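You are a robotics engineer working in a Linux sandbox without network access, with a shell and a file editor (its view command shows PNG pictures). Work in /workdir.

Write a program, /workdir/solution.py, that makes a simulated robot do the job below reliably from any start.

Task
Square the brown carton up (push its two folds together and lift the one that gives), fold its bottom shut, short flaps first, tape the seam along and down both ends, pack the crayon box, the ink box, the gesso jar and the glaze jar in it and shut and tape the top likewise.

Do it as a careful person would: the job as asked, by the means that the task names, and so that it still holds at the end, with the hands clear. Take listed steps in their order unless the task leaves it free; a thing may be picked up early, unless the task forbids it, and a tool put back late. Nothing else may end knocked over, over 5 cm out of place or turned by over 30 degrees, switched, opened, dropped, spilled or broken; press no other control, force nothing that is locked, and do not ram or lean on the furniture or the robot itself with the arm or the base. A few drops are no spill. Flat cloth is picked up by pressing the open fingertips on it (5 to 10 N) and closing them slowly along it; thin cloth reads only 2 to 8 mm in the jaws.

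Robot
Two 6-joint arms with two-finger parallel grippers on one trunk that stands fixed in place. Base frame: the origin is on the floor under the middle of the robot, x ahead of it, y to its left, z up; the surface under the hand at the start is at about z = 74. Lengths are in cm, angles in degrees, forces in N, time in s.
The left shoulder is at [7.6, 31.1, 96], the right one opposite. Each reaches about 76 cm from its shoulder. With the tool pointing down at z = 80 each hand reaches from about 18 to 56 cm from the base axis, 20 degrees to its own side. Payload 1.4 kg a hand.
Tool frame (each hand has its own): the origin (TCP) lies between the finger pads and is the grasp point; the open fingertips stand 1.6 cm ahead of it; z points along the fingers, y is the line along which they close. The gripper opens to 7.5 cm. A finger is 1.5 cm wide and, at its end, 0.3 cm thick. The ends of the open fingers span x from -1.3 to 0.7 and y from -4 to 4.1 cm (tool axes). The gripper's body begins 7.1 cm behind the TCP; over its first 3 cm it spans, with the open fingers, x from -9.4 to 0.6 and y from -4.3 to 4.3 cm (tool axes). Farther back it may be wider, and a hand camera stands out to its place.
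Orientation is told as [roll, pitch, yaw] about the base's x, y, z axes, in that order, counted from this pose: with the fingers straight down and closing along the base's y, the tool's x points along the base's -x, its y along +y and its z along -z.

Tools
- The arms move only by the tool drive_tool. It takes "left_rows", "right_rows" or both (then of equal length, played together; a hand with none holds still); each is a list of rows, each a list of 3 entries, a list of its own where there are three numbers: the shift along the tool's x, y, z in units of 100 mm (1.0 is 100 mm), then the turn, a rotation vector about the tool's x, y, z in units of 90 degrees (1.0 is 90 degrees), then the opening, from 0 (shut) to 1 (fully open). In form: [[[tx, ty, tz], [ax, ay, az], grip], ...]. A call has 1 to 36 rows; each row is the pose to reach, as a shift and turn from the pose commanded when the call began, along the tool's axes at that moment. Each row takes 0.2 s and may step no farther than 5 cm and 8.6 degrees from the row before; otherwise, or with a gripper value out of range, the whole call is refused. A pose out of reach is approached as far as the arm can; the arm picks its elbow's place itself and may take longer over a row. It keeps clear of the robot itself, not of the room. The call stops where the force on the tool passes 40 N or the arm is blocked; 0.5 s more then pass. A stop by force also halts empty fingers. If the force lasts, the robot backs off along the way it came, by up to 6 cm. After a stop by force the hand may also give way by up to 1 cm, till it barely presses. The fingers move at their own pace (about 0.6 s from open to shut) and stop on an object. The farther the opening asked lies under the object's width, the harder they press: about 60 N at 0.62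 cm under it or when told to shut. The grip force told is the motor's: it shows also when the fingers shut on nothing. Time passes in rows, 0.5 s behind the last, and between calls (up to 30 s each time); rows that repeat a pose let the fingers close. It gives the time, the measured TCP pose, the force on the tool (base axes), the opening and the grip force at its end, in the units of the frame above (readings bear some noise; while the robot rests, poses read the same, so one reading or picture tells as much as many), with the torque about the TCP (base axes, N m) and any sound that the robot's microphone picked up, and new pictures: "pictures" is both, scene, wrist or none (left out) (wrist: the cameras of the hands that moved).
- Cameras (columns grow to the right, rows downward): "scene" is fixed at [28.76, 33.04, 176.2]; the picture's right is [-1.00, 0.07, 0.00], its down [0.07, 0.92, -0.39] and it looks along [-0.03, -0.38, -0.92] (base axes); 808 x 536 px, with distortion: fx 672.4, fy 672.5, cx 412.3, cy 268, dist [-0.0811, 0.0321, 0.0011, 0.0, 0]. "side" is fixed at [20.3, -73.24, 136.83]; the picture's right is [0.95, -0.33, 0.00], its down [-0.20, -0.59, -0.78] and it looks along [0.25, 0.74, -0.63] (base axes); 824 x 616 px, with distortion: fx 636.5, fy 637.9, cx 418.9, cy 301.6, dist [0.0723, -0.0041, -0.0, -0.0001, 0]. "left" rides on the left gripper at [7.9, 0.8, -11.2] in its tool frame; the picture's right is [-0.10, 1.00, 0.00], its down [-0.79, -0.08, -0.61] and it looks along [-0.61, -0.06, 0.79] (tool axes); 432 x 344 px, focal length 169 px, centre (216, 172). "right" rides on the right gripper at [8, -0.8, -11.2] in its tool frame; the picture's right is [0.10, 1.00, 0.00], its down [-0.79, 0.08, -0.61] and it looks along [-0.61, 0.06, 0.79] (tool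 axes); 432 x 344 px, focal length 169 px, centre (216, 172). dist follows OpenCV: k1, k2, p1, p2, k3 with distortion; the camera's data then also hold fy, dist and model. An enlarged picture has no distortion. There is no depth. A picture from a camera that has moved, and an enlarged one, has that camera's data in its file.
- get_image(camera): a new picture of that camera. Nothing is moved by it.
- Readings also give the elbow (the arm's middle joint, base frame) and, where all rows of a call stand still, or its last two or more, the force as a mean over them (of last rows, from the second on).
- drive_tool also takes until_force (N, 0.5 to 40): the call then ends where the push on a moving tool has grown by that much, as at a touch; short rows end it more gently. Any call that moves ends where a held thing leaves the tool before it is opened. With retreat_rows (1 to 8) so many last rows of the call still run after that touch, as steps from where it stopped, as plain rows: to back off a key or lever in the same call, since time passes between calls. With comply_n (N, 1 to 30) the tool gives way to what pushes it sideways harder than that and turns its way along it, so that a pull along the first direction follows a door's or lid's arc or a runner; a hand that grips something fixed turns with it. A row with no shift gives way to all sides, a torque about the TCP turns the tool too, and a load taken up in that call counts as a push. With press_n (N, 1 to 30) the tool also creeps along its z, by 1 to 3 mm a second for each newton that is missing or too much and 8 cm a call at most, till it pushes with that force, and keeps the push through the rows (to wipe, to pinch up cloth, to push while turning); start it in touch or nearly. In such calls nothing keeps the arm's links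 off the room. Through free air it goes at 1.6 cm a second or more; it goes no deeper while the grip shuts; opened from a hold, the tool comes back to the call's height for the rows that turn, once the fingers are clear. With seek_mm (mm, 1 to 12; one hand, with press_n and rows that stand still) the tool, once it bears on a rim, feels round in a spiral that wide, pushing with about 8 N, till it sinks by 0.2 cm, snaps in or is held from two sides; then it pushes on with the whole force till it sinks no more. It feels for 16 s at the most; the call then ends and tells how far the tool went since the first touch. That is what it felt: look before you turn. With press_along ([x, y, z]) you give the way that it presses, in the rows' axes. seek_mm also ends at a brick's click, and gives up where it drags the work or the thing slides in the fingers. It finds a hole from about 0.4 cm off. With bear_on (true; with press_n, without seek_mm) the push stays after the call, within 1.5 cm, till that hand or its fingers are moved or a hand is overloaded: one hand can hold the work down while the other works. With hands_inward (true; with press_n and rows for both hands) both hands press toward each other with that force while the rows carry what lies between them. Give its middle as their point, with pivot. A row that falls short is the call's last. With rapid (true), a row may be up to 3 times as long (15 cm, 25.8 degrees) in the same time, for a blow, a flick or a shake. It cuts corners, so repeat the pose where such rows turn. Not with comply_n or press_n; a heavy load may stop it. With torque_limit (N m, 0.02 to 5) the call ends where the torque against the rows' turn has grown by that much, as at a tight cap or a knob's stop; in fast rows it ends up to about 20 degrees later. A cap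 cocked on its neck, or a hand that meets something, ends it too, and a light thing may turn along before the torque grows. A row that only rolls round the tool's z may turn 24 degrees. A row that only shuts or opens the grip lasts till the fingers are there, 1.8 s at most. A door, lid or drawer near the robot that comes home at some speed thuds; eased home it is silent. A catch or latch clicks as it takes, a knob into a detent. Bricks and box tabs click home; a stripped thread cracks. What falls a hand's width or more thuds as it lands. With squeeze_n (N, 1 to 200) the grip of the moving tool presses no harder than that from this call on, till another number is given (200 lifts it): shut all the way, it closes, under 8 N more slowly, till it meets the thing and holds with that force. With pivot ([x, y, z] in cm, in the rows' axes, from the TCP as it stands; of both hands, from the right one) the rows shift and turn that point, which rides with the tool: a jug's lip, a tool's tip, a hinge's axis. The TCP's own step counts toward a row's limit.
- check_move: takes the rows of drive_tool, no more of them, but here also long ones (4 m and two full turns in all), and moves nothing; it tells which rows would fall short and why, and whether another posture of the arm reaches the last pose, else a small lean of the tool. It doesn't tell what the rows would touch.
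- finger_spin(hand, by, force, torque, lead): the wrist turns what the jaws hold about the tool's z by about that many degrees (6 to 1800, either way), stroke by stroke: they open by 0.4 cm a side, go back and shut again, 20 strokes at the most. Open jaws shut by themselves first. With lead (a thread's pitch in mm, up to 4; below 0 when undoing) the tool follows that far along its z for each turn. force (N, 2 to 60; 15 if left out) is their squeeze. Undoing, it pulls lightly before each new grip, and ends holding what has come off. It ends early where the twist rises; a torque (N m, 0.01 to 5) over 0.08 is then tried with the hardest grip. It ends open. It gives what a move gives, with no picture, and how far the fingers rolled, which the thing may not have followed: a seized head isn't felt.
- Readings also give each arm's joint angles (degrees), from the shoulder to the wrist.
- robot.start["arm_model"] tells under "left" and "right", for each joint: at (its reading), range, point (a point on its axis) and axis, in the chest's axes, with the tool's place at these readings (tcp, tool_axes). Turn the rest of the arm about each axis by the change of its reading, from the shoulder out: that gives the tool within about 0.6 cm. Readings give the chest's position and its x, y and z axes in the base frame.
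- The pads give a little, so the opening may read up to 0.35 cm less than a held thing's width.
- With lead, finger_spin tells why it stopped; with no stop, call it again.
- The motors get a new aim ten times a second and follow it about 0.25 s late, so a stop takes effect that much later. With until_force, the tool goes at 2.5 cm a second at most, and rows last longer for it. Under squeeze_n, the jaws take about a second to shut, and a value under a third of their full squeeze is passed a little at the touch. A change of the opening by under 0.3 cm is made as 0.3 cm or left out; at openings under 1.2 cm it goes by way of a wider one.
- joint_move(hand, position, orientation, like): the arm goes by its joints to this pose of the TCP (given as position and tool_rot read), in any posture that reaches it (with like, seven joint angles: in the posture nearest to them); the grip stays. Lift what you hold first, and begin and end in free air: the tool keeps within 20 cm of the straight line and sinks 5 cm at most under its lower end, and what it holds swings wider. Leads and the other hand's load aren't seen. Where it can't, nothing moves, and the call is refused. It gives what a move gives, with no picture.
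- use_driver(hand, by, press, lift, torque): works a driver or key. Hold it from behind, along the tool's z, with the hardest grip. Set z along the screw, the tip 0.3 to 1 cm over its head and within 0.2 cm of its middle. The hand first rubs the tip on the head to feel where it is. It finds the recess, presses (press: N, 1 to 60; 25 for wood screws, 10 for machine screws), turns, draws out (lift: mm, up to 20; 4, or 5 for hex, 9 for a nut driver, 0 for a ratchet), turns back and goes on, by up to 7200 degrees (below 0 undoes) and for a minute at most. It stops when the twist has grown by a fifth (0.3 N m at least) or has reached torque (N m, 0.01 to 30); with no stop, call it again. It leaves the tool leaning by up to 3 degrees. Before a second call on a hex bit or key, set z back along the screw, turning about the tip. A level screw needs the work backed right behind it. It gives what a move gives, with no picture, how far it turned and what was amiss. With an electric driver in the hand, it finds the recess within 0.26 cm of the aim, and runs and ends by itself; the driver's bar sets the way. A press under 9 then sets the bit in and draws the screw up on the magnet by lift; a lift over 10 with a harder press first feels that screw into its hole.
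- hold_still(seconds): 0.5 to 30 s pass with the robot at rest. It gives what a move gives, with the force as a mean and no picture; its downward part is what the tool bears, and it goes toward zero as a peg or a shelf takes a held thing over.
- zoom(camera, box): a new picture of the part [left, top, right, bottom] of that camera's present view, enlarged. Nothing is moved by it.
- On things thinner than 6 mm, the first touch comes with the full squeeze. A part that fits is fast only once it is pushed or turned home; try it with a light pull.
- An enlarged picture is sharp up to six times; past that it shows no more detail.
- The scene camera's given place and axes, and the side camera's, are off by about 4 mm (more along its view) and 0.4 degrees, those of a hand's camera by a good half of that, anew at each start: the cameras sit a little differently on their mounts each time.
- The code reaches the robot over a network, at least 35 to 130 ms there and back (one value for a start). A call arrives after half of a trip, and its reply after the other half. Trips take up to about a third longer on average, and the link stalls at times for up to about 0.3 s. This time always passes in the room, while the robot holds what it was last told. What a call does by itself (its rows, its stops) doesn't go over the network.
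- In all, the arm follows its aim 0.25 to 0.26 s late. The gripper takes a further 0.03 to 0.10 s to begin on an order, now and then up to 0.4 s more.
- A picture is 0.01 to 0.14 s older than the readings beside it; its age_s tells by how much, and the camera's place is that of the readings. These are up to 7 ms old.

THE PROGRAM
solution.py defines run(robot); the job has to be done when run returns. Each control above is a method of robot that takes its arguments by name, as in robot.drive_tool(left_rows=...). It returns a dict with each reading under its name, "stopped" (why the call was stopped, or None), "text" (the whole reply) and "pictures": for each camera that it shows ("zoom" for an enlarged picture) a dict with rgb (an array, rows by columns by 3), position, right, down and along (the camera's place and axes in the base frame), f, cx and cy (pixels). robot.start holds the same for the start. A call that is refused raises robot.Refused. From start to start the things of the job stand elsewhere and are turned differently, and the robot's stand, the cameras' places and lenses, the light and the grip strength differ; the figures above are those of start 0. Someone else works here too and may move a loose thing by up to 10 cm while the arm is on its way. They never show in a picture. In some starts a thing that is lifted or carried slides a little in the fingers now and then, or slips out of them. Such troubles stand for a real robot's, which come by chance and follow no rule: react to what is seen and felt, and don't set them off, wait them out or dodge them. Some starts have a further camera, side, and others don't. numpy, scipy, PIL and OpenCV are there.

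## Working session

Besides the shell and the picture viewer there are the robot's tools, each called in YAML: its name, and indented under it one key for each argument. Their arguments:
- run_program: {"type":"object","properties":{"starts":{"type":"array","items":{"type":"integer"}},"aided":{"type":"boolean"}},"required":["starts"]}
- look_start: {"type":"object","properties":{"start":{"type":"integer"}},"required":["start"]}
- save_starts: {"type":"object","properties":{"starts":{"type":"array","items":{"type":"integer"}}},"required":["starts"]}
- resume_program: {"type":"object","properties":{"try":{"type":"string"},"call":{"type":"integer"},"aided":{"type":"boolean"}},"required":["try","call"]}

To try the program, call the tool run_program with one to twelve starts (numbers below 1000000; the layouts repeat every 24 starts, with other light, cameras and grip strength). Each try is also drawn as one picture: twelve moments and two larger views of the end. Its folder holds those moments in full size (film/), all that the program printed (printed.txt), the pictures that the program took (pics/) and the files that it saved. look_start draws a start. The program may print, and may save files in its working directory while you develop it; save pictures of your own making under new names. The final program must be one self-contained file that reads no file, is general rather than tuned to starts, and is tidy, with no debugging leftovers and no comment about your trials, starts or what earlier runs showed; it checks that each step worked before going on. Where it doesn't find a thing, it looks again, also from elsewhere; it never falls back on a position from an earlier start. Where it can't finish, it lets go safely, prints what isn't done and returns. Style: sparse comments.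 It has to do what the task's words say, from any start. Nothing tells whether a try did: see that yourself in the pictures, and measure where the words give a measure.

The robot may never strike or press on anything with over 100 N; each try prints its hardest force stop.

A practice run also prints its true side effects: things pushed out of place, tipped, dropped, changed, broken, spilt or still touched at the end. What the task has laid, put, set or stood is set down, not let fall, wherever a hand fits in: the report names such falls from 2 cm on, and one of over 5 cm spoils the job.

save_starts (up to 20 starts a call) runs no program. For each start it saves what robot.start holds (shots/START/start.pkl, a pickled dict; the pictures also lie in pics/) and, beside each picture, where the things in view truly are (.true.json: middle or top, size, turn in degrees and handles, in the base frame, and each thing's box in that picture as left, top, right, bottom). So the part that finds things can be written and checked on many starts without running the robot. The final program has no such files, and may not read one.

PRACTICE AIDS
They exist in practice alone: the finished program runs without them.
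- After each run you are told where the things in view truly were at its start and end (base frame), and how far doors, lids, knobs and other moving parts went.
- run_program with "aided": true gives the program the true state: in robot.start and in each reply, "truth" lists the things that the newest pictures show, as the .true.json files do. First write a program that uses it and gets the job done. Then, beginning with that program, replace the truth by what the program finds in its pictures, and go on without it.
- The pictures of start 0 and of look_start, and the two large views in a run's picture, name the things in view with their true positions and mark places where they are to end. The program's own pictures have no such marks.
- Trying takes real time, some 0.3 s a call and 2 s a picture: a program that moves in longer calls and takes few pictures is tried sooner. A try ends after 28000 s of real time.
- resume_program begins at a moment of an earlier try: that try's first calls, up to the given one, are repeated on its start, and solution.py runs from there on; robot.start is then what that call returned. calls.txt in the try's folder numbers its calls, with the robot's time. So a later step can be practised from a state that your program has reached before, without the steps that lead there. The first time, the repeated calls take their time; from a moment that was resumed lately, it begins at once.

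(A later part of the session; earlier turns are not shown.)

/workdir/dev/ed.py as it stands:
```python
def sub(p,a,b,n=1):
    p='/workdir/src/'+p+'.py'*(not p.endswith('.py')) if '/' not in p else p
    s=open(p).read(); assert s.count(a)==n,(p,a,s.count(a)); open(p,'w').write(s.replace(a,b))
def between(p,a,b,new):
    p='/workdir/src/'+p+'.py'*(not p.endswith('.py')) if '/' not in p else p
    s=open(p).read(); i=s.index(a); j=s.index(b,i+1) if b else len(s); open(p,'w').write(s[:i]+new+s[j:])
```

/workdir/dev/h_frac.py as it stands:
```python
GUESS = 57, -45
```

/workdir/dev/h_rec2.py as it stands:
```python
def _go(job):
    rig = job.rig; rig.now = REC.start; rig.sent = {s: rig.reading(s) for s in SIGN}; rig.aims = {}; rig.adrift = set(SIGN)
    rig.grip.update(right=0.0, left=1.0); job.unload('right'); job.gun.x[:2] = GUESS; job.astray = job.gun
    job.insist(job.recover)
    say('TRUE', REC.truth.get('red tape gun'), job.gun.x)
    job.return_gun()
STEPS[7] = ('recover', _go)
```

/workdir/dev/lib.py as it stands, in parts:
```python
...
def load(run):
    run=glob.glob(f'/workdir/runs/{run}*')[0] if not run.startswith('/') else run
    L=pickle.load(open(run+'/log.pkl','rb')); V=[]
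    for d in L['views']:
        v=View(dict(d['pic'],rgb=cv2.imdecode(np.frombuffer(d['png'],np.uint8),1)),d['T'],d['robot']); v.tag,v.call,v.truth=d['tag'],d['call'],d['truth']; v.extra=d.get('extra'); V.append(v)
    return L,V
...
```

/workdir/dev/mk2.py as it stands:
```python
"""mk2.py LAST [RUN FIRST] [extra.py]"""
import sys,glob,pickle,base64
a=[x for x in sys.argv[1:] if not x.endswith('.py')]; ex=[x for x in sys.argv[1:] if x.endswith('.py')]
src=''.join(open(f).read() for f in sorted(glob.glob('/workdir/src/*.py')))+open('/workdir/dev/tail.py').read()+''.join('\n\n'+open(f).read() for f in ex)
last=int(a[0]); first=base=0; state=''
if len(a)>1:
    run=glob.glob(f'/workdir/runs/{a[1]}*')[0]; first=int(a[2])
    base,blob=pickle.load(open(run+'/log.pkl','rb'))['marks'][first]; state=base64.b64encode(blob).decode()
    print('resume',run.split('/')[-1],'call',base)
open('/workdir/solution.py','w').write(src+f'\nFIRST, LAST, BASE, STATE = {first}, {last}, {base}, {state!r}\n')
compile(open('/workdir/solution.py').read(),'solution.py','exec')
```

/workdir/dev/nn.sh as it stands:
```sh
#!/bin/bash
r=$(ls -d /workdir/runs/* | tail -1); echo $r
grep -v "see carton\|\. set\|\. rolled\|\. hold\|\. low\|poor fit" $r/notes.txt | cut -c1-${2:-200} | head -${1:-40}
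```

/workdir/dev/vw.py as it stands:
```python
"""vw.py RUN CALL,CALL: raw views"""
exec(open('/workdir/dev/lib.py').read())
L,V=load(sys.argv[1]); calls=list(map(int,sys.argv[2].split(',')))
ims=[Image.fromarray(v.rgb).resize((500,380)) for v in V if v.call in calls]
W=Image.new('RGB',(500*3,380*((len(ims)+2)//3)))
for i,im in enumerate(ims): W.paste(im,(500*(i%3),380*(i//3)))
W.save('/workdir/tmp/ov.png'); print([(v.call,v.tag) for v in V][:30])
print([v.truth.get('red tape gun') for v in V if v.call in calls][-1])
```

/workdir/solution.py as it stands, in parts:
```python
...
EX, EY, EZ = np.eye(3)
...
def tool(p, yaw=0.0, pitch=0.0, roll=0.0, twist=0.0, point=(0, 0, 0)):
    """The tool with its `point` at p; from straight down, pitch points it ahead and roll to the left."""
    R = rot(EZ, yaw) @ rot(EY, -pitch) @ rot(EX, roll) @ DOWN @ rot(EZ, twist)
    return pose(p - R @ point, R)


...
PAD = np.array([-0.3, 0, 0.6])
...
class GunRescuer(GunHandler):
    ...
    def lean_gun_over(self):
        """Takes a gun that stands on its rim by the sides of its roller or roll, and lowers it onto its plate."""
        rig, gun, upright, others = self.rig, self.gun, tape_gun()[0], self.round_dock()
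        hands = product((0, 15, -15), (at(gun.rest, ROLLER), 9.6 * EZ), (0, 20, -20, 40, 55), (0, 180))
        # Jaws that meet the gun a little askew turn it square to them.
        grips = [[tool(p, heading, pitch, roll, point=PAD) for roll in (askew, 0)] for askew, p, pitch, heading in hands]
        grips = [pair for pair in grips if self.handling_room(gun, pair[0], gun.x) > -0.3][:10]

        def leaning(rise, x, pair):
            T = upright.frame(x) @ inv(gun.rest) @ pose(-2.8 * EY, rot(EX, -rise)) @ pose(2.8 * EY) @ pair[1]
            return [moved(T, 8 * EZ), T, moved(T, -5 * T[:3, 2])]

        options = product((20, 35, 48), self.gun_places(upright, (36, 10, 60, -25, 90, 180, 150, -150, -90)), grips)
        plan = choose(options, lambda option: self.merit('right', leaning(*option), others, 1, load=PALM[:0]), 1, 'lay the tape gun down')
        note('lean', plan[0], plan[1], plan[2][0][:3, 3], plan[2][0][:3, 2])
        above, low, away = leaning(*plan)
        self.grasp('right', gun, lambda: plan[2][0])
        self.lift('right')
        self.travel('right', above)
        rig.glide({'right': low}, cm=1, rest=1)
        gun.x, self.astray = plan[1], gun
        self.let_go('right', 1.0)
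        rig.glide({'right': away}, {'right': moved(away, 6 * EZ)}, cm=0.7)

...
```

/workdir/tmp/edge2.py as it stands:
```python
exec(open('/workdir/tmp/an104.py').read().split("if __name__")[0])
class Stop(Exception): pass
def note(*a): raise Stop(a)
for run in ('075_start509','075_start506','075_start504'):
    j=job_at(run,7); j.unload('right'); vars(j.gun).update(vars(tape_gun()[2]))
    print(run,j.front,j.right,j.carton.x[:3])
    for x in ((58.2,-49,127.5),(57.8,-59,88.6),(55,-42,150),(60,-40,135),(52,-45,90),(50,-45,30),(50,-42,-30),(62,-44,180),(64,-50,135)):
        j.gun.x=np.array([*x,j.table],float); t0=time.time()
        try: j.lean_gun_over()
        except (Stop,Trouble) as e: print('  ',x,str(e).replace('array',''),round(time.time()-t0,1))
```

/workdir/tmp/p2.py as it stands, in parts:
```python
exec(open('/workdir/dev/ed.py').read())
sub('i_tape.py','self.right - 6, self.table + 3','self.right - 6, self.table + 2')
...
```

resume_program:
  try: "080_start506"
  call: 173
  aided: true

```text
start 506: the program ran to its end; ended at 508 s after 32 calls; force stops 0; side effects: mini rail was pushed out of place; picture: runs/087_start506/film.png
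truly, at the start (base frame, cm): crayon box middle [56.3, 12.7, 75.2], turned -86.0 degrees; brown carton inside top [40.6, -12.4, 82.3], turned -80.0 degrees; ink box middle [65.9, 11.0, 75.8], turned -129.0 degrees; gesso jar middle [47.1, 7.7, 76.0], turned -53.0 degrees; glaze jar middle [40.6, 17.0, 76.0], turned 91.0 degrees; brown carton front bottom flap middle [36.0, -13.2, 74.2], turned to 0.0 degrees (shut 90.0, open 0.0); brown carton left bottom flap middle [35.8, -10.2, 74.8], turned to 0.0 degrees (shut 90.0, open 0.0); brown carton left wall middle [44.4, -8.6, 74.8], turned to 2.0 degrees (shut 90.0, open 0.0); brown carton back bottom flap middle [38.9, -29.0, 75.1], turned to 0.0 degrees (shut 90.0, open 0.0); brown carton back wall middle [47.8, -27.3, 75.1], turned to 178.0 degrees (shut 90.0, open 0.0); brown carton right bottom flap middle [39.8, -31.8, 74.5], turned to -0.0 degrees (shut 90.0, open 0.0); brown carton right wall middle [48.4, -30.3, 74.5], turned to 2.0 degrees (shut 90.0, open 0.0); brown carton left top flap middle [53.0, -7.0, 74.8], turned to 0.0 degrees (shut 90.0, open 0.0); brown carton front top flap middle [53.9, -9.9, 74.2], turned to 0.0 degrees (shut 90.0, open 0.0); brown carton back top flap middle [56.8, -25.6, 75.1], turned to 0.0 degrees (shut 90.0, open 0.0); brown carton right top flap middle [57.0, -28.7, 74.5], turned to -0.0 degrees (shut 90.0, open 0.0)
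truly, at the end (base frame, cm): brown carton middle [40.6, -21.6, 87.1], turned -45.0 degrees; crayon box middle [56.3, 12.7, 75.2], turned -86.0 degrees; brown carton inside top [46.4, -15.9, 91.6], turned -45.0 degrees; ink box middle [65.9, 11.0, 75.8], turned -129.0 degrees; gesso jar middle [47.1, 7.7, 76.0], turned -53.0 degrees; glaze jar middle [40.6, 17.0, 76.0], turned 91.0 degrees; red tape gun middle [57.3, -63.7, 79.2], turned 67.0 degrees; easel top rail middle [54.0, -65.8, 74.7], turned -2.0 degrees; easel mast middle [55.0, -68.5, 74.6], turned -91.0 degrees; easel upright middle [55.4, -70.6, 74.7], turned -91.0 degrees; easel upright middle [54.7, -74.8, 74.7], turned -92.0 degrees; ledge peg middle [42.5, -79.0, 75.8], turned -90.0 degrees; brown carton right wall middle [54.3, -23.8, 87.1], turned to 89.5 degrees (shut 90.0, open 0.0); brown carton front bottom flap middle [42.3, -20.0, 95.5], turned to 35.1 degrees (shut 90.0, open 0.0); brown carton right bottom flap middle [51.5, -20.9, 92.0], turned to 86.9 degrees (shut 90.0, open 0.0); ledge peg middle [42.5, -83.5, 75.8], turned -90.0 degrees
truly, parts that move: brown carton front bottom flap turns from 90 (shut) to 0 (open) degrees: 0 at the start, 0 to 35.1 on the way, 35.1 at the end; brown carton left bottom flap turns from 90 (shut) to 0 (open) degrees: 0 at the start, 0 to 86.1 on the way, 86.1 at the end; brown carton left wall turns from 90 (shut) to 0 (open) degrees: 2 at the start, 2 to 89.5 on the way, 89.5 at the end; brown carton back bottom flap turns from 90 (shut) to 0 (open) degrees: 0 at the start, 0 to 43.4 on the way, 43.4 at the end; brown carton back wall turns from 90 (shut) to 0 (open) degrees: 178 at the start, 90.5 to 178 on the way, 90.5 at the end; brown carton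 right bottom flap turns from 90 (shut) to 0 (open) degrees: -0 at the start, -0 to 86.9 on the way, 86.9 at the end; brown carton right wall turns from 90 (shut) to 0 (open) degrees: 2 at the start, 2 to 89.5 on the way, 89.5 at the end; brown carton left top flap turns from 90 (shut) to 0 (open) degrees: 0 at the start, 0 to 0 on the way, -0 at the end
FAILED 7 Trouble('it did not work in several tries')
```

```bash
cd /workdir; dev/nn.sh 30 250
```

```text
/workdir/runs/087_start506
#173 t412 == 7 recover
#179 t418    . fallen [(array([ 56.  , -58.55,  88.8 ,  73.7 ]), 0.09312541525352931), (array([ 57.5, -59.3, 101.8,  73.7]), 0.060122442284832905), (array([ 57.85, -59.  ,  88.4 ,  73.7 ]), 0.37423614916590664)]
#179 t418    . lean 35 [ 52.  -44.  180.   73.7] [ 8.3   0.16 14.98] [-0.62 -0.26 -0.74]
#184 t459   see tape gun [ 57.85 -58.25  88.2   73.7 ] q 0.46 2 handle [ 60.05 -70.93] true [ 58.1 -72.2  77.8] 89.00 90
#189 t467 PRINT Once more: the fingers missed the tape gun.
#193 t472    . fallen [(array([ 57.4 , -59.65,  60.  ,  73.7 ]), 0.14762737812186494), (array([ 59.2, -60.9,  73.8,  73.7]), 0.11950354571082346), (array([ 58.35, -60.35,  67.4 ,  73.7 ]), 0.41852488902227797)]
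#193 t472 PRINT Once more: there is no room or reach to lay the tape gun down.
#193 t472 TRUE {'name': 'red tape gun', 'centre': [57.3, -63.7, 79.2], 'size': [30.7, 12.5, 5.8], 'yaw': 67.0, 'tilt': 90, 'foot_top_z': [68.5, 89.8], 'handles': [[53.6, -72.4, 77.9]], 'call': 193} [ 58.35 -60.35  67.4   73.7 ]
#194 t501 PRINT Trying again: there is no room or reach to take the tape gun.
#196 t501   see tape gun [ 58.3 -60.3  67.6  73.7] q 0.49 2 handle [ 55.9  -72.94] true [ 53.6 -72.4  77.9] 67.00 90
#197 t503 PRINT Trying again: there is no room or reach to take the tape gun.
#199 t503   see tape gun [ 58.3 -60.3  67.6  73.7] q 0.49 2 handle [ 55.9  -72.94] true [ 53.6 -72.4  77.9] 67.00 90
#200 t505 PRINT Trying again: there is no room or reach to take the tape gun.
#202 t505   see tape gun [ 58.3 -60.3  67.6  73.7] q 0.48 2 handle [ 55.9  -72.94] true [ 53.6 -72.4  77.9] 67.00 90
#203 t508 PRINT Trying again: there is no room or reach to take the tape gun.
#205 t508   see tape gun [ 58.3 -60.3  67.6  73.7] q 0.49 2 handle [ 55.9  -72.94] true [ 53.6 -72.4  77.9] 67.00 90
#205 t508 Traceback (most recent call last):
  File "solution.py", line 2203, in run
    STEPS[k][1](job)
    ~~~~~~~~~~~^^^^^
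  File "solution.py", line 2223, in _go
    job.return_gun()
    ~~~~~~~~~~~~~~^^
  File "solution.py", line 2049, in return_gun
    self.achieve(lambda: self.slide_gun(lambda: self.gun_home), done)
    ~~~~~~~~~~~~^^^^^^^^^^^^^^^^^^^^^^^^^^^^^^^^^^^^^^^^^^^^^^^^^^^^^
  File "solution.py", line 1981, in achieve
    raise Trouble('it did not work in several tries')
<run_path>.Trouble: it did not work in several tries
```

```bash
cd /workdir; python3 - <<'EOF'
import pickle
L=pickle.load(open('/workdir/runs/087_start506/log.pkl','rb'))
for r in L['log']:
    if 184<=r['call']<=190 and 'right_position' in r: print(r['call'],r['name'],r['right_position'],r['right_tool_rot'],r['right_grip_width'],r['right_contact_force'],r.get('heard'))
EOF
python3 dev/vw.py 087_start506 183,184,192,193 | head -1
```

```text
185 drive_tool [58.47, -50.11, 91.62] [17.6, -37.8, -97.3] 7.48 [-0.6, 0.8, 0.1] None
186 drive_tool [58.49, -50.18, 89.13] [17.6, -37.8, -97.2] 7.48 [0.1, -0.4, 1.2] None
187 drive_tool [58.48, -50.18, 89.12] [17.6, -37.8, -97.2] 7.48 [0.4, 0.1, 0.5] None
188 drive_tool [58.54, -50.15, 88.95] [17.5, -37.8, -97.2] 7.48 [0.2, -0.1, 0.2] None
189 drive_tool [58.9, -50.12, 89.03] [18.5, -37.6, -97.7] 0.0 [-0.4, 0.2, -0.2] None
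190 hold_still [58.89, -50.12, 89.02] [18.5, -37.6, -97.7] 0.0 [0.4, 0.2, 0.3] None
[(177, 'scene'), (178, 'left'), (179, 'right'), (183, 'scene'), (184, 'right'), (192, 'scene'), (193, 'right'), (195, 'scene'), (196, 'right'), (198, 'scene'), (199, 'right'), (201, 'scene'), (202, 'right'), (204, 'scene'), (205, 'right')]
```

View /workdir/tmp/ov.png

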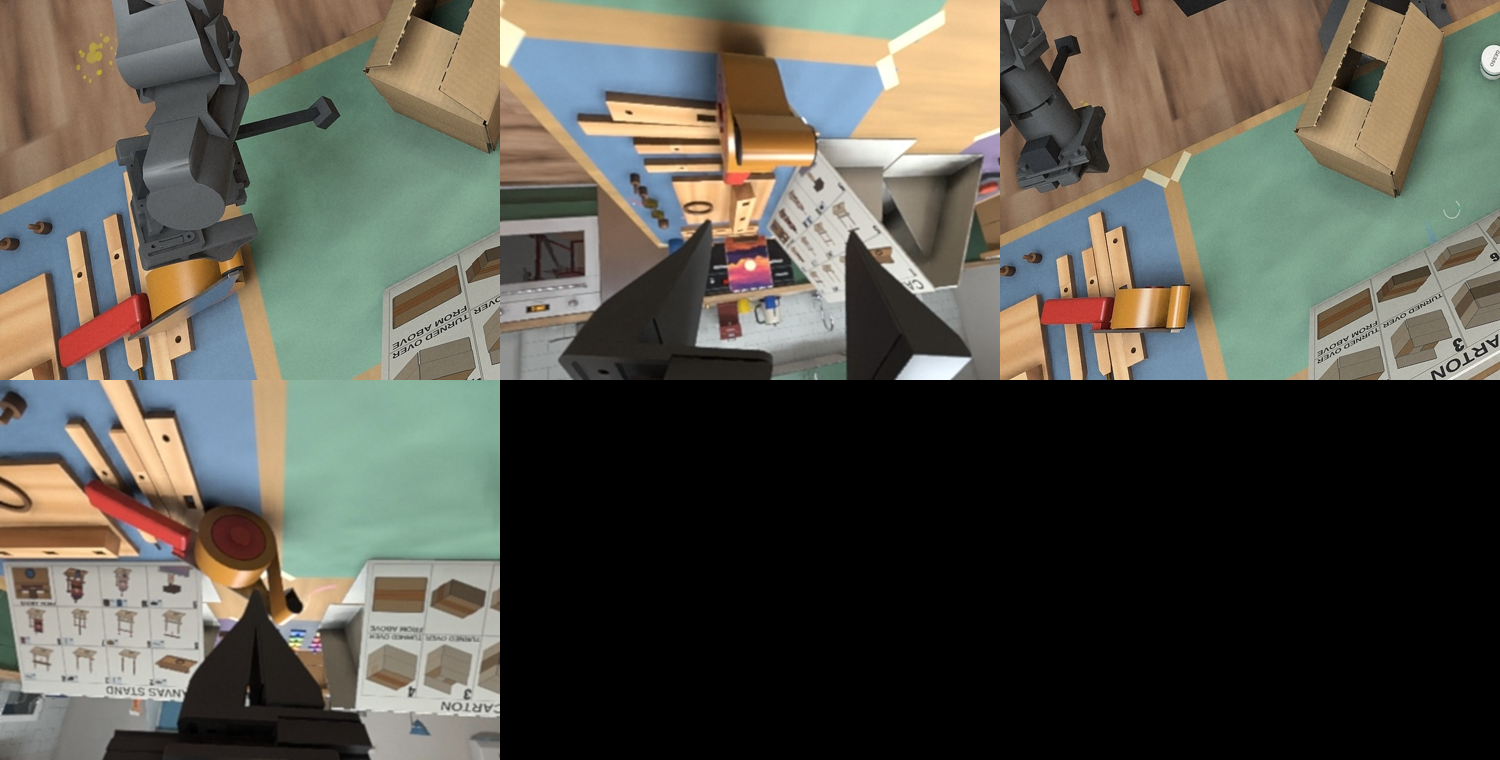

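```bash
cd /workdir; cat > tmp/e.py <<'EOF'
exec(open('/workdir/dev/ed.py').read())
sub('i_gun', "tool(p, heading, pitch, roll, point=PAD) for roll", "tool(p, heading, pitch, roll, point=PAD - 1.4 * EZ) for roll")
EOF
python3 tmp/e.py; python3 tmp/edge2.py | sed 's/  */ /g' | cut -c1-60 | grep -c "no room"; python3 dev/mk2.py 7 075_start506 7 dev/h_frac.py dev/h_rec2.py; sed -i 's/FIRST, LAST, BASE, STATE = 7, 7, 169/FIRST, LAST, BASE, STATE = 7, 7, 173/' solution.py
```

```text
2
resume 075_start506 call 169
```

resume_program:
  try: "080_start506"
  call: 173
  aided: true

```text
start 506: the program ran to its end; ended at 599 s after 64 calls; force stops 0; side effects: none; picture: runs/088_start506/film.png
truly, at the start (base frame, cm): crayon box middle [56.3, 12.7, 75.2], turned -86.0 degrees; brown carton inside top [40.6, -12.4, 82.3], turned -80.0 degrees; ink box middle [65.9, 11.0, 75.8], turned -129.0 degrees; gesso jar middle [47.1, 7.7, 76.0], turned -53.0 degrees; glaze jar middle [40.6, 17.0, 76.0], turned 91.0 degrees; brown carton front bottom flap middle [36.0, -13.2, 74.2], turned to 0.0 degrees (shut 90.0, open 0.0); brown carton left bottom flap middle [35.8, -10.2, 74.8], turned to 0.0 degrees (shut 90.0, open 0.0); brown carton left wall middle [44.4, -8.6, 74.8], turned to 2.0 degrees (shut 90.0, open 0.0); brown carton back bottom flap middle [38.9, -29.0, 75.1], turned to 0.0 degrees (shut 90.0, open 0.0); brown carton back wall middle [47.8, -27.3, 75.1], turned to 178.0 degrees (shut 90.0, open 0.0); brown carton right bottom flap middle [39.8, -31.8, 74.5], turned to -0.0 degrees (shut 90.0, open 0.0); brown carton right wall middle [48.4, -30.3, 74.5], turned to 2.0 degrees (shut 90.0, open 0.0); brown carton left top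 flap middle [53.0, -7.0, 74.8], turned to 0.0 degrees (shut 90.0, open 0.0); brown carton front top flap middle [53.9, -9.9, 74.2], turned to 0.0 degrees (shut 90.0, open 0.0); brown carton back top flap middle [56.8, -25.6, 75.1], turned to 0.0 degrees (shut 90.0, open 0.0); brown carton right top flap middle [57.0, -28.7, 74.5], turned to -0.0 degrees (shut 90.0, open 0.0)
truly, at the end (base frame, cm): brown carton middle [40.6, -21.6, 87.1], turned -45.0 degrees; crayon box middle [56.3, 12.7, 75.2], turned -86.0 degrees; brown carton inside top [46.4, -15.9, 91.6], turned -45.0 degrees; ink box middle [65.9, 11.0, 75.8], turned -129.0 degrees; gesso jar middle [47.1, 7.7, 76.0], turned -53.0 degrees; glaze jar middle [40.6, 17.0, 76.0], turned 91.0 degrees; ledge peg middle [42.5, -79.0, 75.8], turned -90.0 degrees; brown carton front bottom flap middle [42.3, -20.0, 95.5], turned to 35.1 degrees (shut 90.0, open 0.0); easel top rail middle [54.5, -63.8, 74.7], turned -4.0 degrees; ledge peg middle [42.5, -83.5, 75.8], turned -90.0 degrees; easel mast middle [55.3, -66.7, 74.6], turned -92.0 degrees; easel upright middle [55.5, -70.0, 74.7], turned -90.0 degrees; red tape gun middle [56.2, -47.3, 76.9], turned 3.0 degrees; brown carton front top flap middle [40.6, -21.6, 78.0], turned to 0.3 degrees (shut 90.0, open 0.0)
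truly, parts that move: brown carton front bottom flap turns from 90 (shut) to 0 (open) degrees: 0 at the start, 0 to 35.1 on the way, 35.1 at the end; brown carton left bottom flap turns from 90 (shut) to 0 (open) degrees: 0 at the start, 0 to 86.1 on the way, 86.1 at the end; brown carton left wall turns from 90 (shut) to 0 (open) degrees: 2 at the start, 2 to 89.5 on the way, 89.5 at the end; brown carton back bottom flap turns from 90 (shut) to 0 (open) degrees: 0 at the start, 0 to 43.4 on the way, 43.4 at the end; brown carton back wall turns from 90 (shut) to 0 (open) degrees: 178 at the start, 90.5 to 178 on the way, 90.5 at the end; brown carton right bottom flap turns from 90 (shut) to 0 (open) degrees: -0 at the start, -0 to 86.9 on the way, 86.9 at the end; brown carton right wall turns from 90 (shut) to 0 (open) degrees: 2 at the start, 2 to 89.5 on the way, 89.5 at the end; brown carton left top flap turns from 90 (shut) to 0 (open) degrees: 0 at the start, 0 to 0 on the way, -0 at the end
ok 237 599 195
```

```bash
cd /workdir; dev/nn.sh 16 250
```

```text
/workdir/runs/088_start506
#173 t412 == 7 recover
#179 t418    . fallen [(array([ 56.  , -58.55,  88.8 ,  73.7 ]), 0.09312541525352931), (array([ 57.5, -59.3, 101.8,  73.7]), 0.060122442284832905), (array([ 57.85, -59.  ,  88.4 ,  73.7 ]), 0.37423614916590664)]
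#179 t418    . lean 35 [ 52.  -44.  180.   73.7] [ 7.43 -0.21 13.95] [-0.62 -0.26 -0.74]
#184 t458   see tape gun [ 57.85 -57.9   88.    73.7 ] q 0.45 2 handle [ 60.01 -70.58] true [ 58.1 -72.2  77.8] 89.00 90
#200 t489    . fallen [(array([ 53.05, -46.55, 194.  ,  73.7 ]), 0.587886825481583), (array([ 53.05, -46.5 , 212.  ,  73.7 ]), 0.18856472883655107), (array([ 54.3, -44.1, 192. ,  73.7]), 0.20173927086278046)]
#200 t489    . swivel [ 52.  -38.   72.   73.7] [-0.5   0.   -0.87]
#204 t517   see tape gun [ 53.1 -46.4 193.6  73.7] q 0.67 2 handle [ 64.74 -40.91] true [ 65.6 -40.6  76.9] -166.00 0
#220 t549    . fallen [(array([ 51.9 , -38.15,  72.  ,  73.7 ]), 0.5299808816148331), (array([ 51.85, -38.2 ,  91.6 ,  73.7 ]), 0.22895319428498723), (array([ 53.4, -39.8,  71.6,  73.7]), 0.21456008718078703)]
#220 t549 TRUE {'name': 'red tape gun', 'centre': [52.1, -41.8, 76.9], 'size': [30.7, 12.5, 5.8], 'yaw': 72.0, 'tilt': 0, 'foot_top_z': [74.0, 79.8], 'handles': [[50.8, -51.2, 76.9]], 'call': 220} [ 51.9  -38.15  72.    73.7 ]
#224 t578   see tape gun [ 51.8  -38.25  72.4   73.7 ] q 0.61 2 handle [ 50.47 -51.05] true [ 50.8 -51.2  76.9] 72.00 0
#235 t594   see tape gun [ 59.35 -46.4    3.4   73.7 ] q 0.64 2 handle [ 46.93 -49.74] true [ 47.  -49.5  76.9] 3.00 0
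```

```bash
cd /workdir; echo "GUESS = 55, -42" > dev/h_frac.py; python3 dev/mk2.py 7 075_start509 7 dev/h_frac.py dev/h_rec2.py; sed -i 's/FIRST, LAST, BASE, STATE = 7, 7, 166/FIRST, LAST, BASE, STATE = 7, 7, 170/' solution.py
```

```text
resume 075_start509 call 166
```

resume_program:
  try: "084_start509"
  call: 170
  aided: true

```text
start 509: the program ran to its end; ended at 565 s after 55 calls; force stops 0; side effects: none; picture: runs/089_start509/film.png
truly, at the start (base frame, cm): brown carton middle [44.8, -12.9, 74.2], turned -94.0 degrees; crayon box middle [39.3, 12.2, 75.2], turned -84.0 degrees; brown carton inside top [40.4, -12.6, 82.3], turned -94.0 degrees; ink box middle [53.3, 8.0, 75.8], turned -96.0 degrees; gesso jar middle [31.4, 13.4, 76.0], turned -171.0 degrees; glaze jar middle [49.9, 17.7, 76.0], turned 16.0 degrees; brown carton front bottom flap middle [35.7, -12.2, 74.2], turned to 0.0 degrees (shut 90.0, open 0.0); brown carton left bottom flap middle [36.4, -9.2, 74.8], turned to 0.0 degrees (shut 90.0, open 0.0); brown carton back bottom flap middle [34.5, -28.1, 75.1], turned to 0.0 degrees (shut 90.0, open 0.0); brown carton left wall middle [45.1, -9.9, 74.8], turned to 2.0 degrees (shut 90.0, open 0.0); brown carton right bottom flap middle [34.6, -31.2, 74.5], turned to -0.0 degrees (shut 90.0, open 0.0); brown carton back wall middle [43.6, -28.9, 75.1], turned to 178.0 degrees (shut 90.0, open 0.0); brown carton right wall middle [43.4, -31.9, 74.5], turned to 2.0 degrees (shut 90.0, open 0.0); brown carton left top flap middle [53.8, -10.6, 74.8], turned to 0.0 degrees (shut 90.0, open 0.0); brown carton front top flap middle [53.9, -13.6, 74.2], turned to 0.0 degrees (shut 90.0, open 0.0); brown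 carton back top flap middle [52.7, -29.6, 75.1], turned to 0.0 degrees (shut 90.0, open 0.0)
truly, at the end (base frame, cm): brown carton middle [32.5, -20.6, 87.1], turned -50.0 degrees; crayon box middle [39.3, 12.2, 75.2], turned -84.0 degrees; brown carton inside top [38.8, -15.4, 91.6], turned -50.0 degrees; ink box middle [53.3, 8.0, 75.8], turned -96.0 degrees; gesso jar middle [31.4, 13.4, 76.0], turned -171.0 degrees; glaze jar middle [49.9, 17.7, 76.0], turned 16.0 degrees; easel top rail middle [45.0, -59.5, 74.7], turned 0.0 degrees; red tape gun middle [45.3, -49.4, 76.9], turned -1.0 degrees; easel mast middle [45.4, -65.0, 74.6], turned -90.0 degrees; ledge peg middle [32.5, -79.0, 75.8], turned -90.0 degrees; easel upright middle [45.5, -70.0, 74.7], turned -90.0 degrees; brown carton front bottom flap middle [34.4, -19.0, 95.5], turned to 36.9 degrees (shut 90.0, open 0.0); ledge peg middle [32.5, -83.5, 75.8], turned -90.0 degrees; easel upright middle [45.5, -75.0, 74.7], turned -90.0 degrees; brown carton right bottom flap middle [43.4, -20.8, 92.1], turned to 86.7 degrees (shut 90.0, open 0.0); brown carton right wall middle [46.0, -24.0, 87.1], turned to 89.7 degrees (shut 90.0, open 0.0)
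truly, parts that move: brown carton front bottom flap turns from 90 (shut) to 0 (open) degrees: 0 at the start, 0 to 36.9 on the way, 36.9 at the end; brown carton left bottom flap turns from 90 (shut) to 0 (open) degrees: 0 at the start, 0 to 86.2 on the way, 86.2 at the end; brown carton back bottom flap turns from 90 (shut) to 0 (open) degrees: 0 at the start, 0 to 42.3 on the way, 42.3 at the end; brown carton left wall turns from 90 (shut) to 0 (open) degrees: 2 at the start, 2 to 89.7 on the way, 89.7 at the end; brown carton right bottom flap turns from 90 (shut) to 0 (open) degrees: -0 at the start, -0 to 86.7 on the way, 86.7 at the end; brown carton back wall turns from 90 (shut) to 0 (open) degrees: 178 at the start, 90.3 to 178 on the way, 90.3 at the end; brown carton right wall turns from 90 (shut) to 0 (open) degrees: 2 at the start, 2 to 89.7 on the way, 89.7 at the end; brown carton left top flap turns from 90 (shut) to 0 (open) degrees: 0 at the start, 0 to 0 on the way, 0 at the end
ok 225 565 186
```

```bash
cd /workdir; dev/nn.sh 16 150; echo "GUESS = 57, -33" > dev/h_frac.py; python3 dev/mk2.py 7 075_start505 7 dev/h_frac.py dev/h_rec2.py; sed -i 's/FIRST, LAST, BASE, STATE = 7, 7, 1[0-9]*/FIRST, LAST, BASE, STATE = 7, 7, 176/; s/right=0.0, left=1.0/right=0.0, left=1.0/' solution.py
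```

```text
/workdir/runs/089_start509
#170 t401 == 7 recover
#176 t407    . fallen [(array([ 55.15, -39.7 , 138.  ,  74.05]), 0.6770094110861785), (array([ 55.2 , -39.7 , 159.6 ,  74.05]), 0.2116013445549609), (
#176 t407    . draw [ 42.   -42.   138.    74.05]
#180 t438   see tape gun [ 55.15 -39.85 137.    74.05] q 0.62 3 handle [ 66.14 -46.54] true [ 66.7 -46.8  76.9] 138.00 0
#188 t454    . fallen [(array([ 39.3 , -42.2 , 130.2 ,  74.05]), 0.6230642157226132), (array([ 39.25, -42.  , 294.  ,  74.05]), 0.27602781593050413), 
#188 t454    . swivel [ 42.   -42.    36.    74.05] [ 0.  0. -1.]
#193 t493   see tape gun [ 39.2  -42.1  129.8   74.05] q 0.69 2 handle [ 49.26 -50.12] true [ 49.8 -50.6  76.9] 130.00 0
#209 t522    . fallen [(array([ 42.15, -41.95,  36.4 ,  74.05]), 0.6549231633713909), (array([ 42.  , -42.05,  55.8 ,  74.05]), 0.22343315512034284), 
#209 t522 TRUE {'name': 'red tape gun', 'centre': [39.8, -45.2, 76.9], 'size': [30.7, 12.5, 5.8], 'yaw': 36.0, 'tilt': 0, 'foot_top_z': [74.0, 79.8], 
#213 t548   see tape gun [ 42.1  -41.95  36.4   74.05] q 0.68 2 handle [ 33.5  -51.52] true [ 33.3 -52.1  76.9] 36.00 0
#223 t562   see tape gun [ 48.9  -48.25  -0.4   74.05] q 0.68 2 handle [ 36.28 -50.76] true [ 36.  -50.9  76.9] -1.00 0
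resume 075_start505 call 171
```

resume_program:
  try: "076_start505"
  call: 176
  aided: true

```text
start 505: the program ran to its end; ended at 594 s after 53 calls; force stops 0; side effects: none; picture: runs/090_start505/film.png
truly, at the start (base frame, cm): brown carton middle [42.5, -8.3, 74.2], turned -82.0 degrees; crayon box middle [46.6, 11.0, 75.2], turned -83.0 degrees; brown carton inside top [38.1, -9.0, 82.3], turned -82.0 degrees; ink box middle [57.9, 9.6, 75.8], turned -174.0 degrees; gesso jar middle [37.0, 8.4, 76.0], turned -86.0 degrees; glaze jar middle [38.2, 18.5, 76.0], turned 20.0 degrees; brown carton back bottom flap middle [35.7, -25.4, 75.1], turned to 0.0 degrees (shut 90.0, open 0.0); brown carton front bottom flap middle [33.5, -9.6, 74.2], turned to 0.0 degrees (shut 90.0, open 0.0); brown carton left bottom flap middle [33.4, -6.6, 74.8], turned to 0.0 degrees (shut 90.0, open 0.0); brown carton back wall middle [44.8, -24.2, 75.1], turned to 178.0 degrees (shut 90.0, open 0.0); brown carton left wall middle [42.1, -5.4, 74.8], turned to 2.0 degrees (shut 90.0, open 0.0); brown carton back top flap middle [53.8, -22.9, 75.1], turned to 0.0 degrees (shut 90.0, open 0.0); brown carton front top flap middle [51.6, -7.0, 74.2], turned to 0.0 degrees (shut 90.0, open 0.0); brown carton left top flap middle [50.7, -4.1, 74.8], turned to 0.0 degrees (shut 90.0, open 0.0); red tape gun middle [49.7, -47.2, 76.9], turned -4.0 degrees; leaflet middle [74.1, -16.5, 87.3], turned -90.0 degrees
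truly, at the end (base frame, cm): brown carton middle [32.4, -19.7, 87.1], turned -49.0 degrees; crayon box middle [46.6, 11.0, 75.2], turned -83.0 degrees; brown carton inside top [38.6, -14.4, 91.6], turned -49.0 degrees; ink box middle [57.9, 9.6, 75.8], turned -174.0 degrees; gesso jar middle [36.7, 9.2, 76.0], turned -85.0 degrees; glaze jar middle [38.2, 18.5, 76.0], turned 20.0 degrees; ledge peg middle [37.5, -79.0, 75.8], turned -90.0 degrees; easel top rail middle [50.0, -59.5, 74.7], turned 0.0 degrees; easel mast middle [50.4, -65.0, 74.6], turned -90.0 degrees; red tape gun middle [50.0, -47.4, 76.9], turned -3.0 degrees; brown carton front bottom flap middle [34.4, -17.9, 95.3], turned to 41.7 degrees (shut 90.0, open 0.0); easel upright middle [50.5, -70.0, 74.7], turned -90.0 degrees; ledge peg middle [37.5, -83.5, 75.8], turned -90.0 degrees; brown carton right bottom flap middle [43.2, -19.8, 92.1], turned to 86.5 degrees (shut 90.0, open 0.0); brown carton right wall middle [45.9, -22.8, 87.1], turned to 89.9 degrees (shut 90.0, open 0.0); easel upright middle [50.5, -75.0, 74.7], turned -90.0 degrees
truly, parts that move: brown carton back bottom flap turns from 90 (shut) to 0 (open) degrees: 0 at the start, 0 to 42.5 on the way, 42.5 at the end; brown carton front bottom flap turns from 90 (shut) to 0 (open) degrees: 0 at the start, 0 to 41.7 on the way, 41.7 at the end; brown carton left bottom flap turns from 90 (shut) to 0 (open) degrees: 0 at the start, 0 to 86.4 on the way, 86.4 at the end; brown carton back wall turns from 90 (shut) to 0 (open) degrees: 178 at the start, 90.1 to 178 on the way, 90.1 at the end; brown carton left wall turns from 90 (shut) to 0 (open) degrees: 2 at the start, 2 to 89.9 on the way, 89.9 at the end; brown carton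 back top flap turns from 90 (shut) to 0 (open) degrees: 0 at the start, 0 to 0.8 on the way, 0.8 at the end; brown carton front top flap turns from 90 (shut) to 0 (open) degrees: 0 at the start, 0 to 0.2 on the way, 0.2 at the end; brown carton left top flap turns from 90 (shut) to 0 (open) degrees: 0 at the start, 0 to 0 on the way, 0 at the end
ok 229 593 198
```

```bash
cd /workdir; dev/nn.sh 16 150
```

```text
/workdir/runs/090_start505
#176 t415 == 7 recover
#182 t421    . fallen [(array([ 60.35, -41.8 , 145.8 ,  73.7 ]), 0.14635479024476702), (array([ 60.3 , -41.75, 162.2 ,  73.7 ]), 0.595219664309403), (
#182 t421    . draw [ 41.  -39.  162.2  73.7]
#185 t450   see tape gun [ 60.3 -41.7 162.   73.7] q 0.66 2 handle [ 73.09 -43.12] true [ 72.1 -47.9  76.1] 163.00 176
#193 t468    . fallen [(array([ 39.35, -38.5 , 131.6 ,  73.7 ]), 0.10650794648999981), (array([ 39.25, -38.4 , 157.  ,  73.7 ]), 0.6005138643570032), 
#197 t507   see tape gun [ 39.3  -38.45 157.    73.7 ] q 0.72 1 handle [ 51.91 -40.98] true [ 50.4 -45.7  76.1] 158.00 176
#202 t516    . relay [ 47.  -42.   36.   73.7] 25
#213 t548    . fallen [(array([ 48.1, -42.2,  35.2,  73.7]), 0.6608524290806894), (array([ 47.9, -42.2,  56. ,  73.7]), 0.2865281790939391), (array([ 
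#213 t548 TRUE {'name': 'red tape gun', 'centre': [45.8, -45.0, 76.9], 'size': [30.7, 12.5, 5.8], 'yaw': 35.0, 'tilt': 0, 'foot_top_z': [74.0, 79.8], 
#217 t576   see tape gun [ 48.1 -42.3  35.2  73.7] q 0.70 2 handle [ 39.3  -51.69] true [ 39.2 -51.9  76.9] 35.00 0
#227 t589   see tape gun [ 53.6  -46.85  -2.6   73.7 ] q 0.65 2 handle [ 40.9  -48.88] true [ 40.6 -48.7  76.9] -3.00 0
```

```bash
cd /workdir; sed -n '/a fallen tape gun/,$p' src/i_gun.py
```

```text
# ---------------------------------------------------------------- a fallen tape gun

# The handle's tail, and how it moves toward the roller and up between the gun's lying and its hanging.
TAIL, HOIST = HANDLE - 3 * EX, ((0, 0), (1, 8), (3, 15), (8, 20.5), (13, 23), (19, 23.7), (19, 27))
# How the gun may lie to be taken as usual, the best first.
HANDY = np.array([36, 20, 55, 0, 72, -22])


class GunRescuer(GunHandler):
    def gun_places(self, gun, yaws):
        """Free places on the right of the mat."""
        others = self.round_dock()
        spots = product(self.front + np.array([14, 17, 11, 20, 8]), self.right + np.array([11, 8, 14, 5, 18]))
        places = [np.array([*spot, yaw, self.table]) for yaw, spot in product(yaws, spots)]
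        return [x for x in places if min(block.gap(carried(gun.frame(x), gun.balls)) for block in others) > 0.5]

    def handling_room(self, gun, grip, x):
        return self.grip_room('right', gun, grip, self.round_dock() + [Touched(gun.shape(x))], x)

    def tail_grip(self, gun, pitch):
        return tool(at(gun.rest, TAIL), 180 * (gun.rest[2, 2] < 0), pitch, point=PAD)

    def hoisting(self, gun, x, pitch):
        """The room on the hand's way with the handle's tail from where the gun lies to where it hangs, and that way."""
        G, others = gun.frame(x), self.round_dock()
        # The pads hinder its swing, so at the top the hand leans it toward the side on which it lies.
        pitches = [pitch, 40, 40 + 22 * gun.rest[2, 2]]
        way = [G @ pose([along, 0, up]) @ self.tail_grip(gun, np.interp(up, [0, 15, 23], pitches)) for along, up in HOIST]
        room = self.handling_room(gun, self.tail_grip(gun, pitch), x)
        return min(room, self.merit('right', way[2::2], others, 0.3, load=PALM[:0])) if room > -1 else room, way

    def best_hoist(self, x):
        return best((25, 10, 40), lambda pitch: self.hoisting(self.gun, x, pitch)[0], 1)

    def steep_grips(self):
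        return [tool(at(self.gun.rest, HANDLE + 2 * EX), heading, pitch, point=PAD) for pitch in (0, 15, -15, 30) for heading in (0, 180)]

    def best_swivel(self):
        """The room, and a grip and a place, to bring the gun's handle toward the robot or, if it is overturned, away."""
        gun = self.gun
        grips = [grip for grip in self.steep_grips() if self.handling_room(gun, grip, gun.x) > 0]
        if gun.rest[2, 2] > 0:
            places = self.gun_places(gun, HANDY)
        else:
            places = [x for x in self.gun_places(gun, (180, 160, 200, 140)) if self.best_hoist(x)[0] > 0.5] + self.gun_places(gun, (95, 80))
        return best(product(grips, places), lambda option: self.handling_room(gun, *option), 1)

    def swivel_gun(self):
        grip, goal = self.best_swivel()[1]
        note('swivel', goal, grip[:3, 2])
        self.grasp('right', self.gun, lambda: grip)
        self.lift('right')
        self.set_down('right', goal)

    def draw_gun(self):
        """Draws the gun within reach, with the shut fingertips pressed on its middle."""
        rig, gun, others = self.rig, self.gun, self.round_dock()

        def finger(x, up, force=0.0):
            p = at(gun.frame(x) @ gun.rest, [-1.5, -1.5, 2.6]) + (2.7 + up) * EZ
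            options = [tool(p, bearing(p - rig.arm['right'].base) + turn, pitch, point=HEEL) for pitch in (35, 48, 60) for turn in (0, 25, -25)]
            T = choose(options, lambda T: self.merit('right', [T], others), 1.5, 'reach the tape gun')
            return {'right': self.push('right', T, -force * EZ, HEEL)}

        room = lambda x: max(self.handling_room(gun, grip, x) for grip in self.steep_grips())
        goal = choose(self.gun_places(gun, gun.x[2] + np.array([0, 20, -20])), room, 1, 'draw the tape gun nearer')
        note('draw', goal)
        rig.grip['right'], self.astray = 0.0, gun
        self.hover(gun, lambda: finger(gun.x, 5))
        rig.glide(finger(gun.x, 1), finger(gun.x, 0, 14), cm=1, rest=1)
        # The soft arm trails its aim.
        beyond = goal + np.r_[4 * unit(goal[:2] - gun.x[:2]), 0, 0]
        rig.glide(*[finger(x, 0, 14) for x in np.linspace(gun.x, beyond, 4)], cm=0.8, deg=3, rest=1)
        rig.glide({'right': rig.tcp('right')}, finger(goal, 6), cm=1.5)
        gun.x = goal

    def overturn_gun(self):
        """Lifts the gun by its tail till it hangs in the loose fingers, and lays it down the other way."""
        rig, gun, upright = self.rig, self.gun, tape_gun()[0]
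        options = product(self.gun_places(upright, HANDY), (25, 10, 40))
        goal, pitch = choose(options, lambda option: self.hoisting(upright, *option)[0], 1, 'lay the tape gun down')
        self.grasp('right', gun, lambda: self.tail_grip(gun, self.best_hoist(gun.x)[1]), 9)
        way = self.hoisting(gun, gun.x, self.best_hoist(gun.x)[1])[1] + self.hoisting(upright, goal, pitch)[1][::-1]
        note('relay', goal, pitch)
        try:
            rig.glide(*[{'right': T} for T in way[:len(HOIST) + 1]], cm=1, deg=4, rest=3)
            rig.glide(*[{'right': T} for T in way[len(HOIST) + 1:]], cm=1, deg=4, rest=1)
            gun.x = goal
        finally:
            self.astray = gun
            self.let_go('right', self.opening(gun))
        rig.glide({'right': moved(way[-1], 3 * EZ)}, {'right': backed(way[-1])}, cm=1.5)

    def lean_gun_over(self):
        """Takes a gun that stands on its rim by the sides of its roller or roll, and lowers it onto its plate."""
        rig, gun, upright, others = self.rig, self.gun, tape_gun()[0], self.round_dock()
        hands = product((0, 15, -15), (at(gun.rest, ROLLER), 9.6 * EZ), (0, 20, -20, 40, 55), (0, 180))
        # Jaws that meet the gun a little askew turn it square to them.
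        grips = [[tool(p, heading, pitch, roll, point=PAD - 1.4 * EZ) for roll in (askew, 0)] for askew, p, pitch, heading in hands]
        grips = [pair for pair in grips if self.handling_room(gun, pair[0], gun.x) > -0.3][:10]

        def leaning(rise, x, pair):
            T = upright.frame(x) @ inv(gun.rest) @ pose(-2.8 * EY, rot(EX, -rise)) @ pose(2.8 * EY) @ pair[1]
            return [moved(T, 8 * EZ), T, moved(T, -5 * T[:3, 2])]

        options = product((20, 35, 48), self.gun_places(upright, (36, 10, 60, -25, 90, 180, 150, -150, -90)), grips)
        plan = choose(options, lambda option: self.merit('right', leaning(*option), others, 1, load=PALM[:0]), 1, 'lay the tape gun down')
        note('lean', plan[0], plan[1], plan[2][0][:3, 3], plan[2][0][:3, 2])
        above, low, away = leaning(*plan)
        self.grasp('right', gun, lambda: plan[2][0])
        self.lift('right')
        self.travel('right', above)
        rig.glide({'right': low}, cm=1, rest=1)
        gun.x, self.astray = plan[1], gun
        self.let_go('right', 1.0)
        rig.glide({'right': away}, {'right': moved(away, 6 * EZ)}, cm=0.7)

    def find_fallen(self, thing):
        """A fallen gun is also brought back to where it can be taken as usual."""
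        for _ in range(6):
            super().find_fallen(thing)
            self.astray, up = None, thing.rest[2, 2]
            if thing is not self.gun or up > 0.5 and abs(wrap(thing.x[2] - 25)) < 55 and best(TURNING, self.turning_room, 0)[0] >= 0:
                return
            if abs(up) < 0.5:
                self.lean_gun_over()
            elif up < 0 and self.best_hoist(thing.x)[0] >= 0:
                self.overturn_gun()
            elif self.best_swivel()[0] >= 0:
                self.swivel_gun()
            else:
                self.draw_gun()
```

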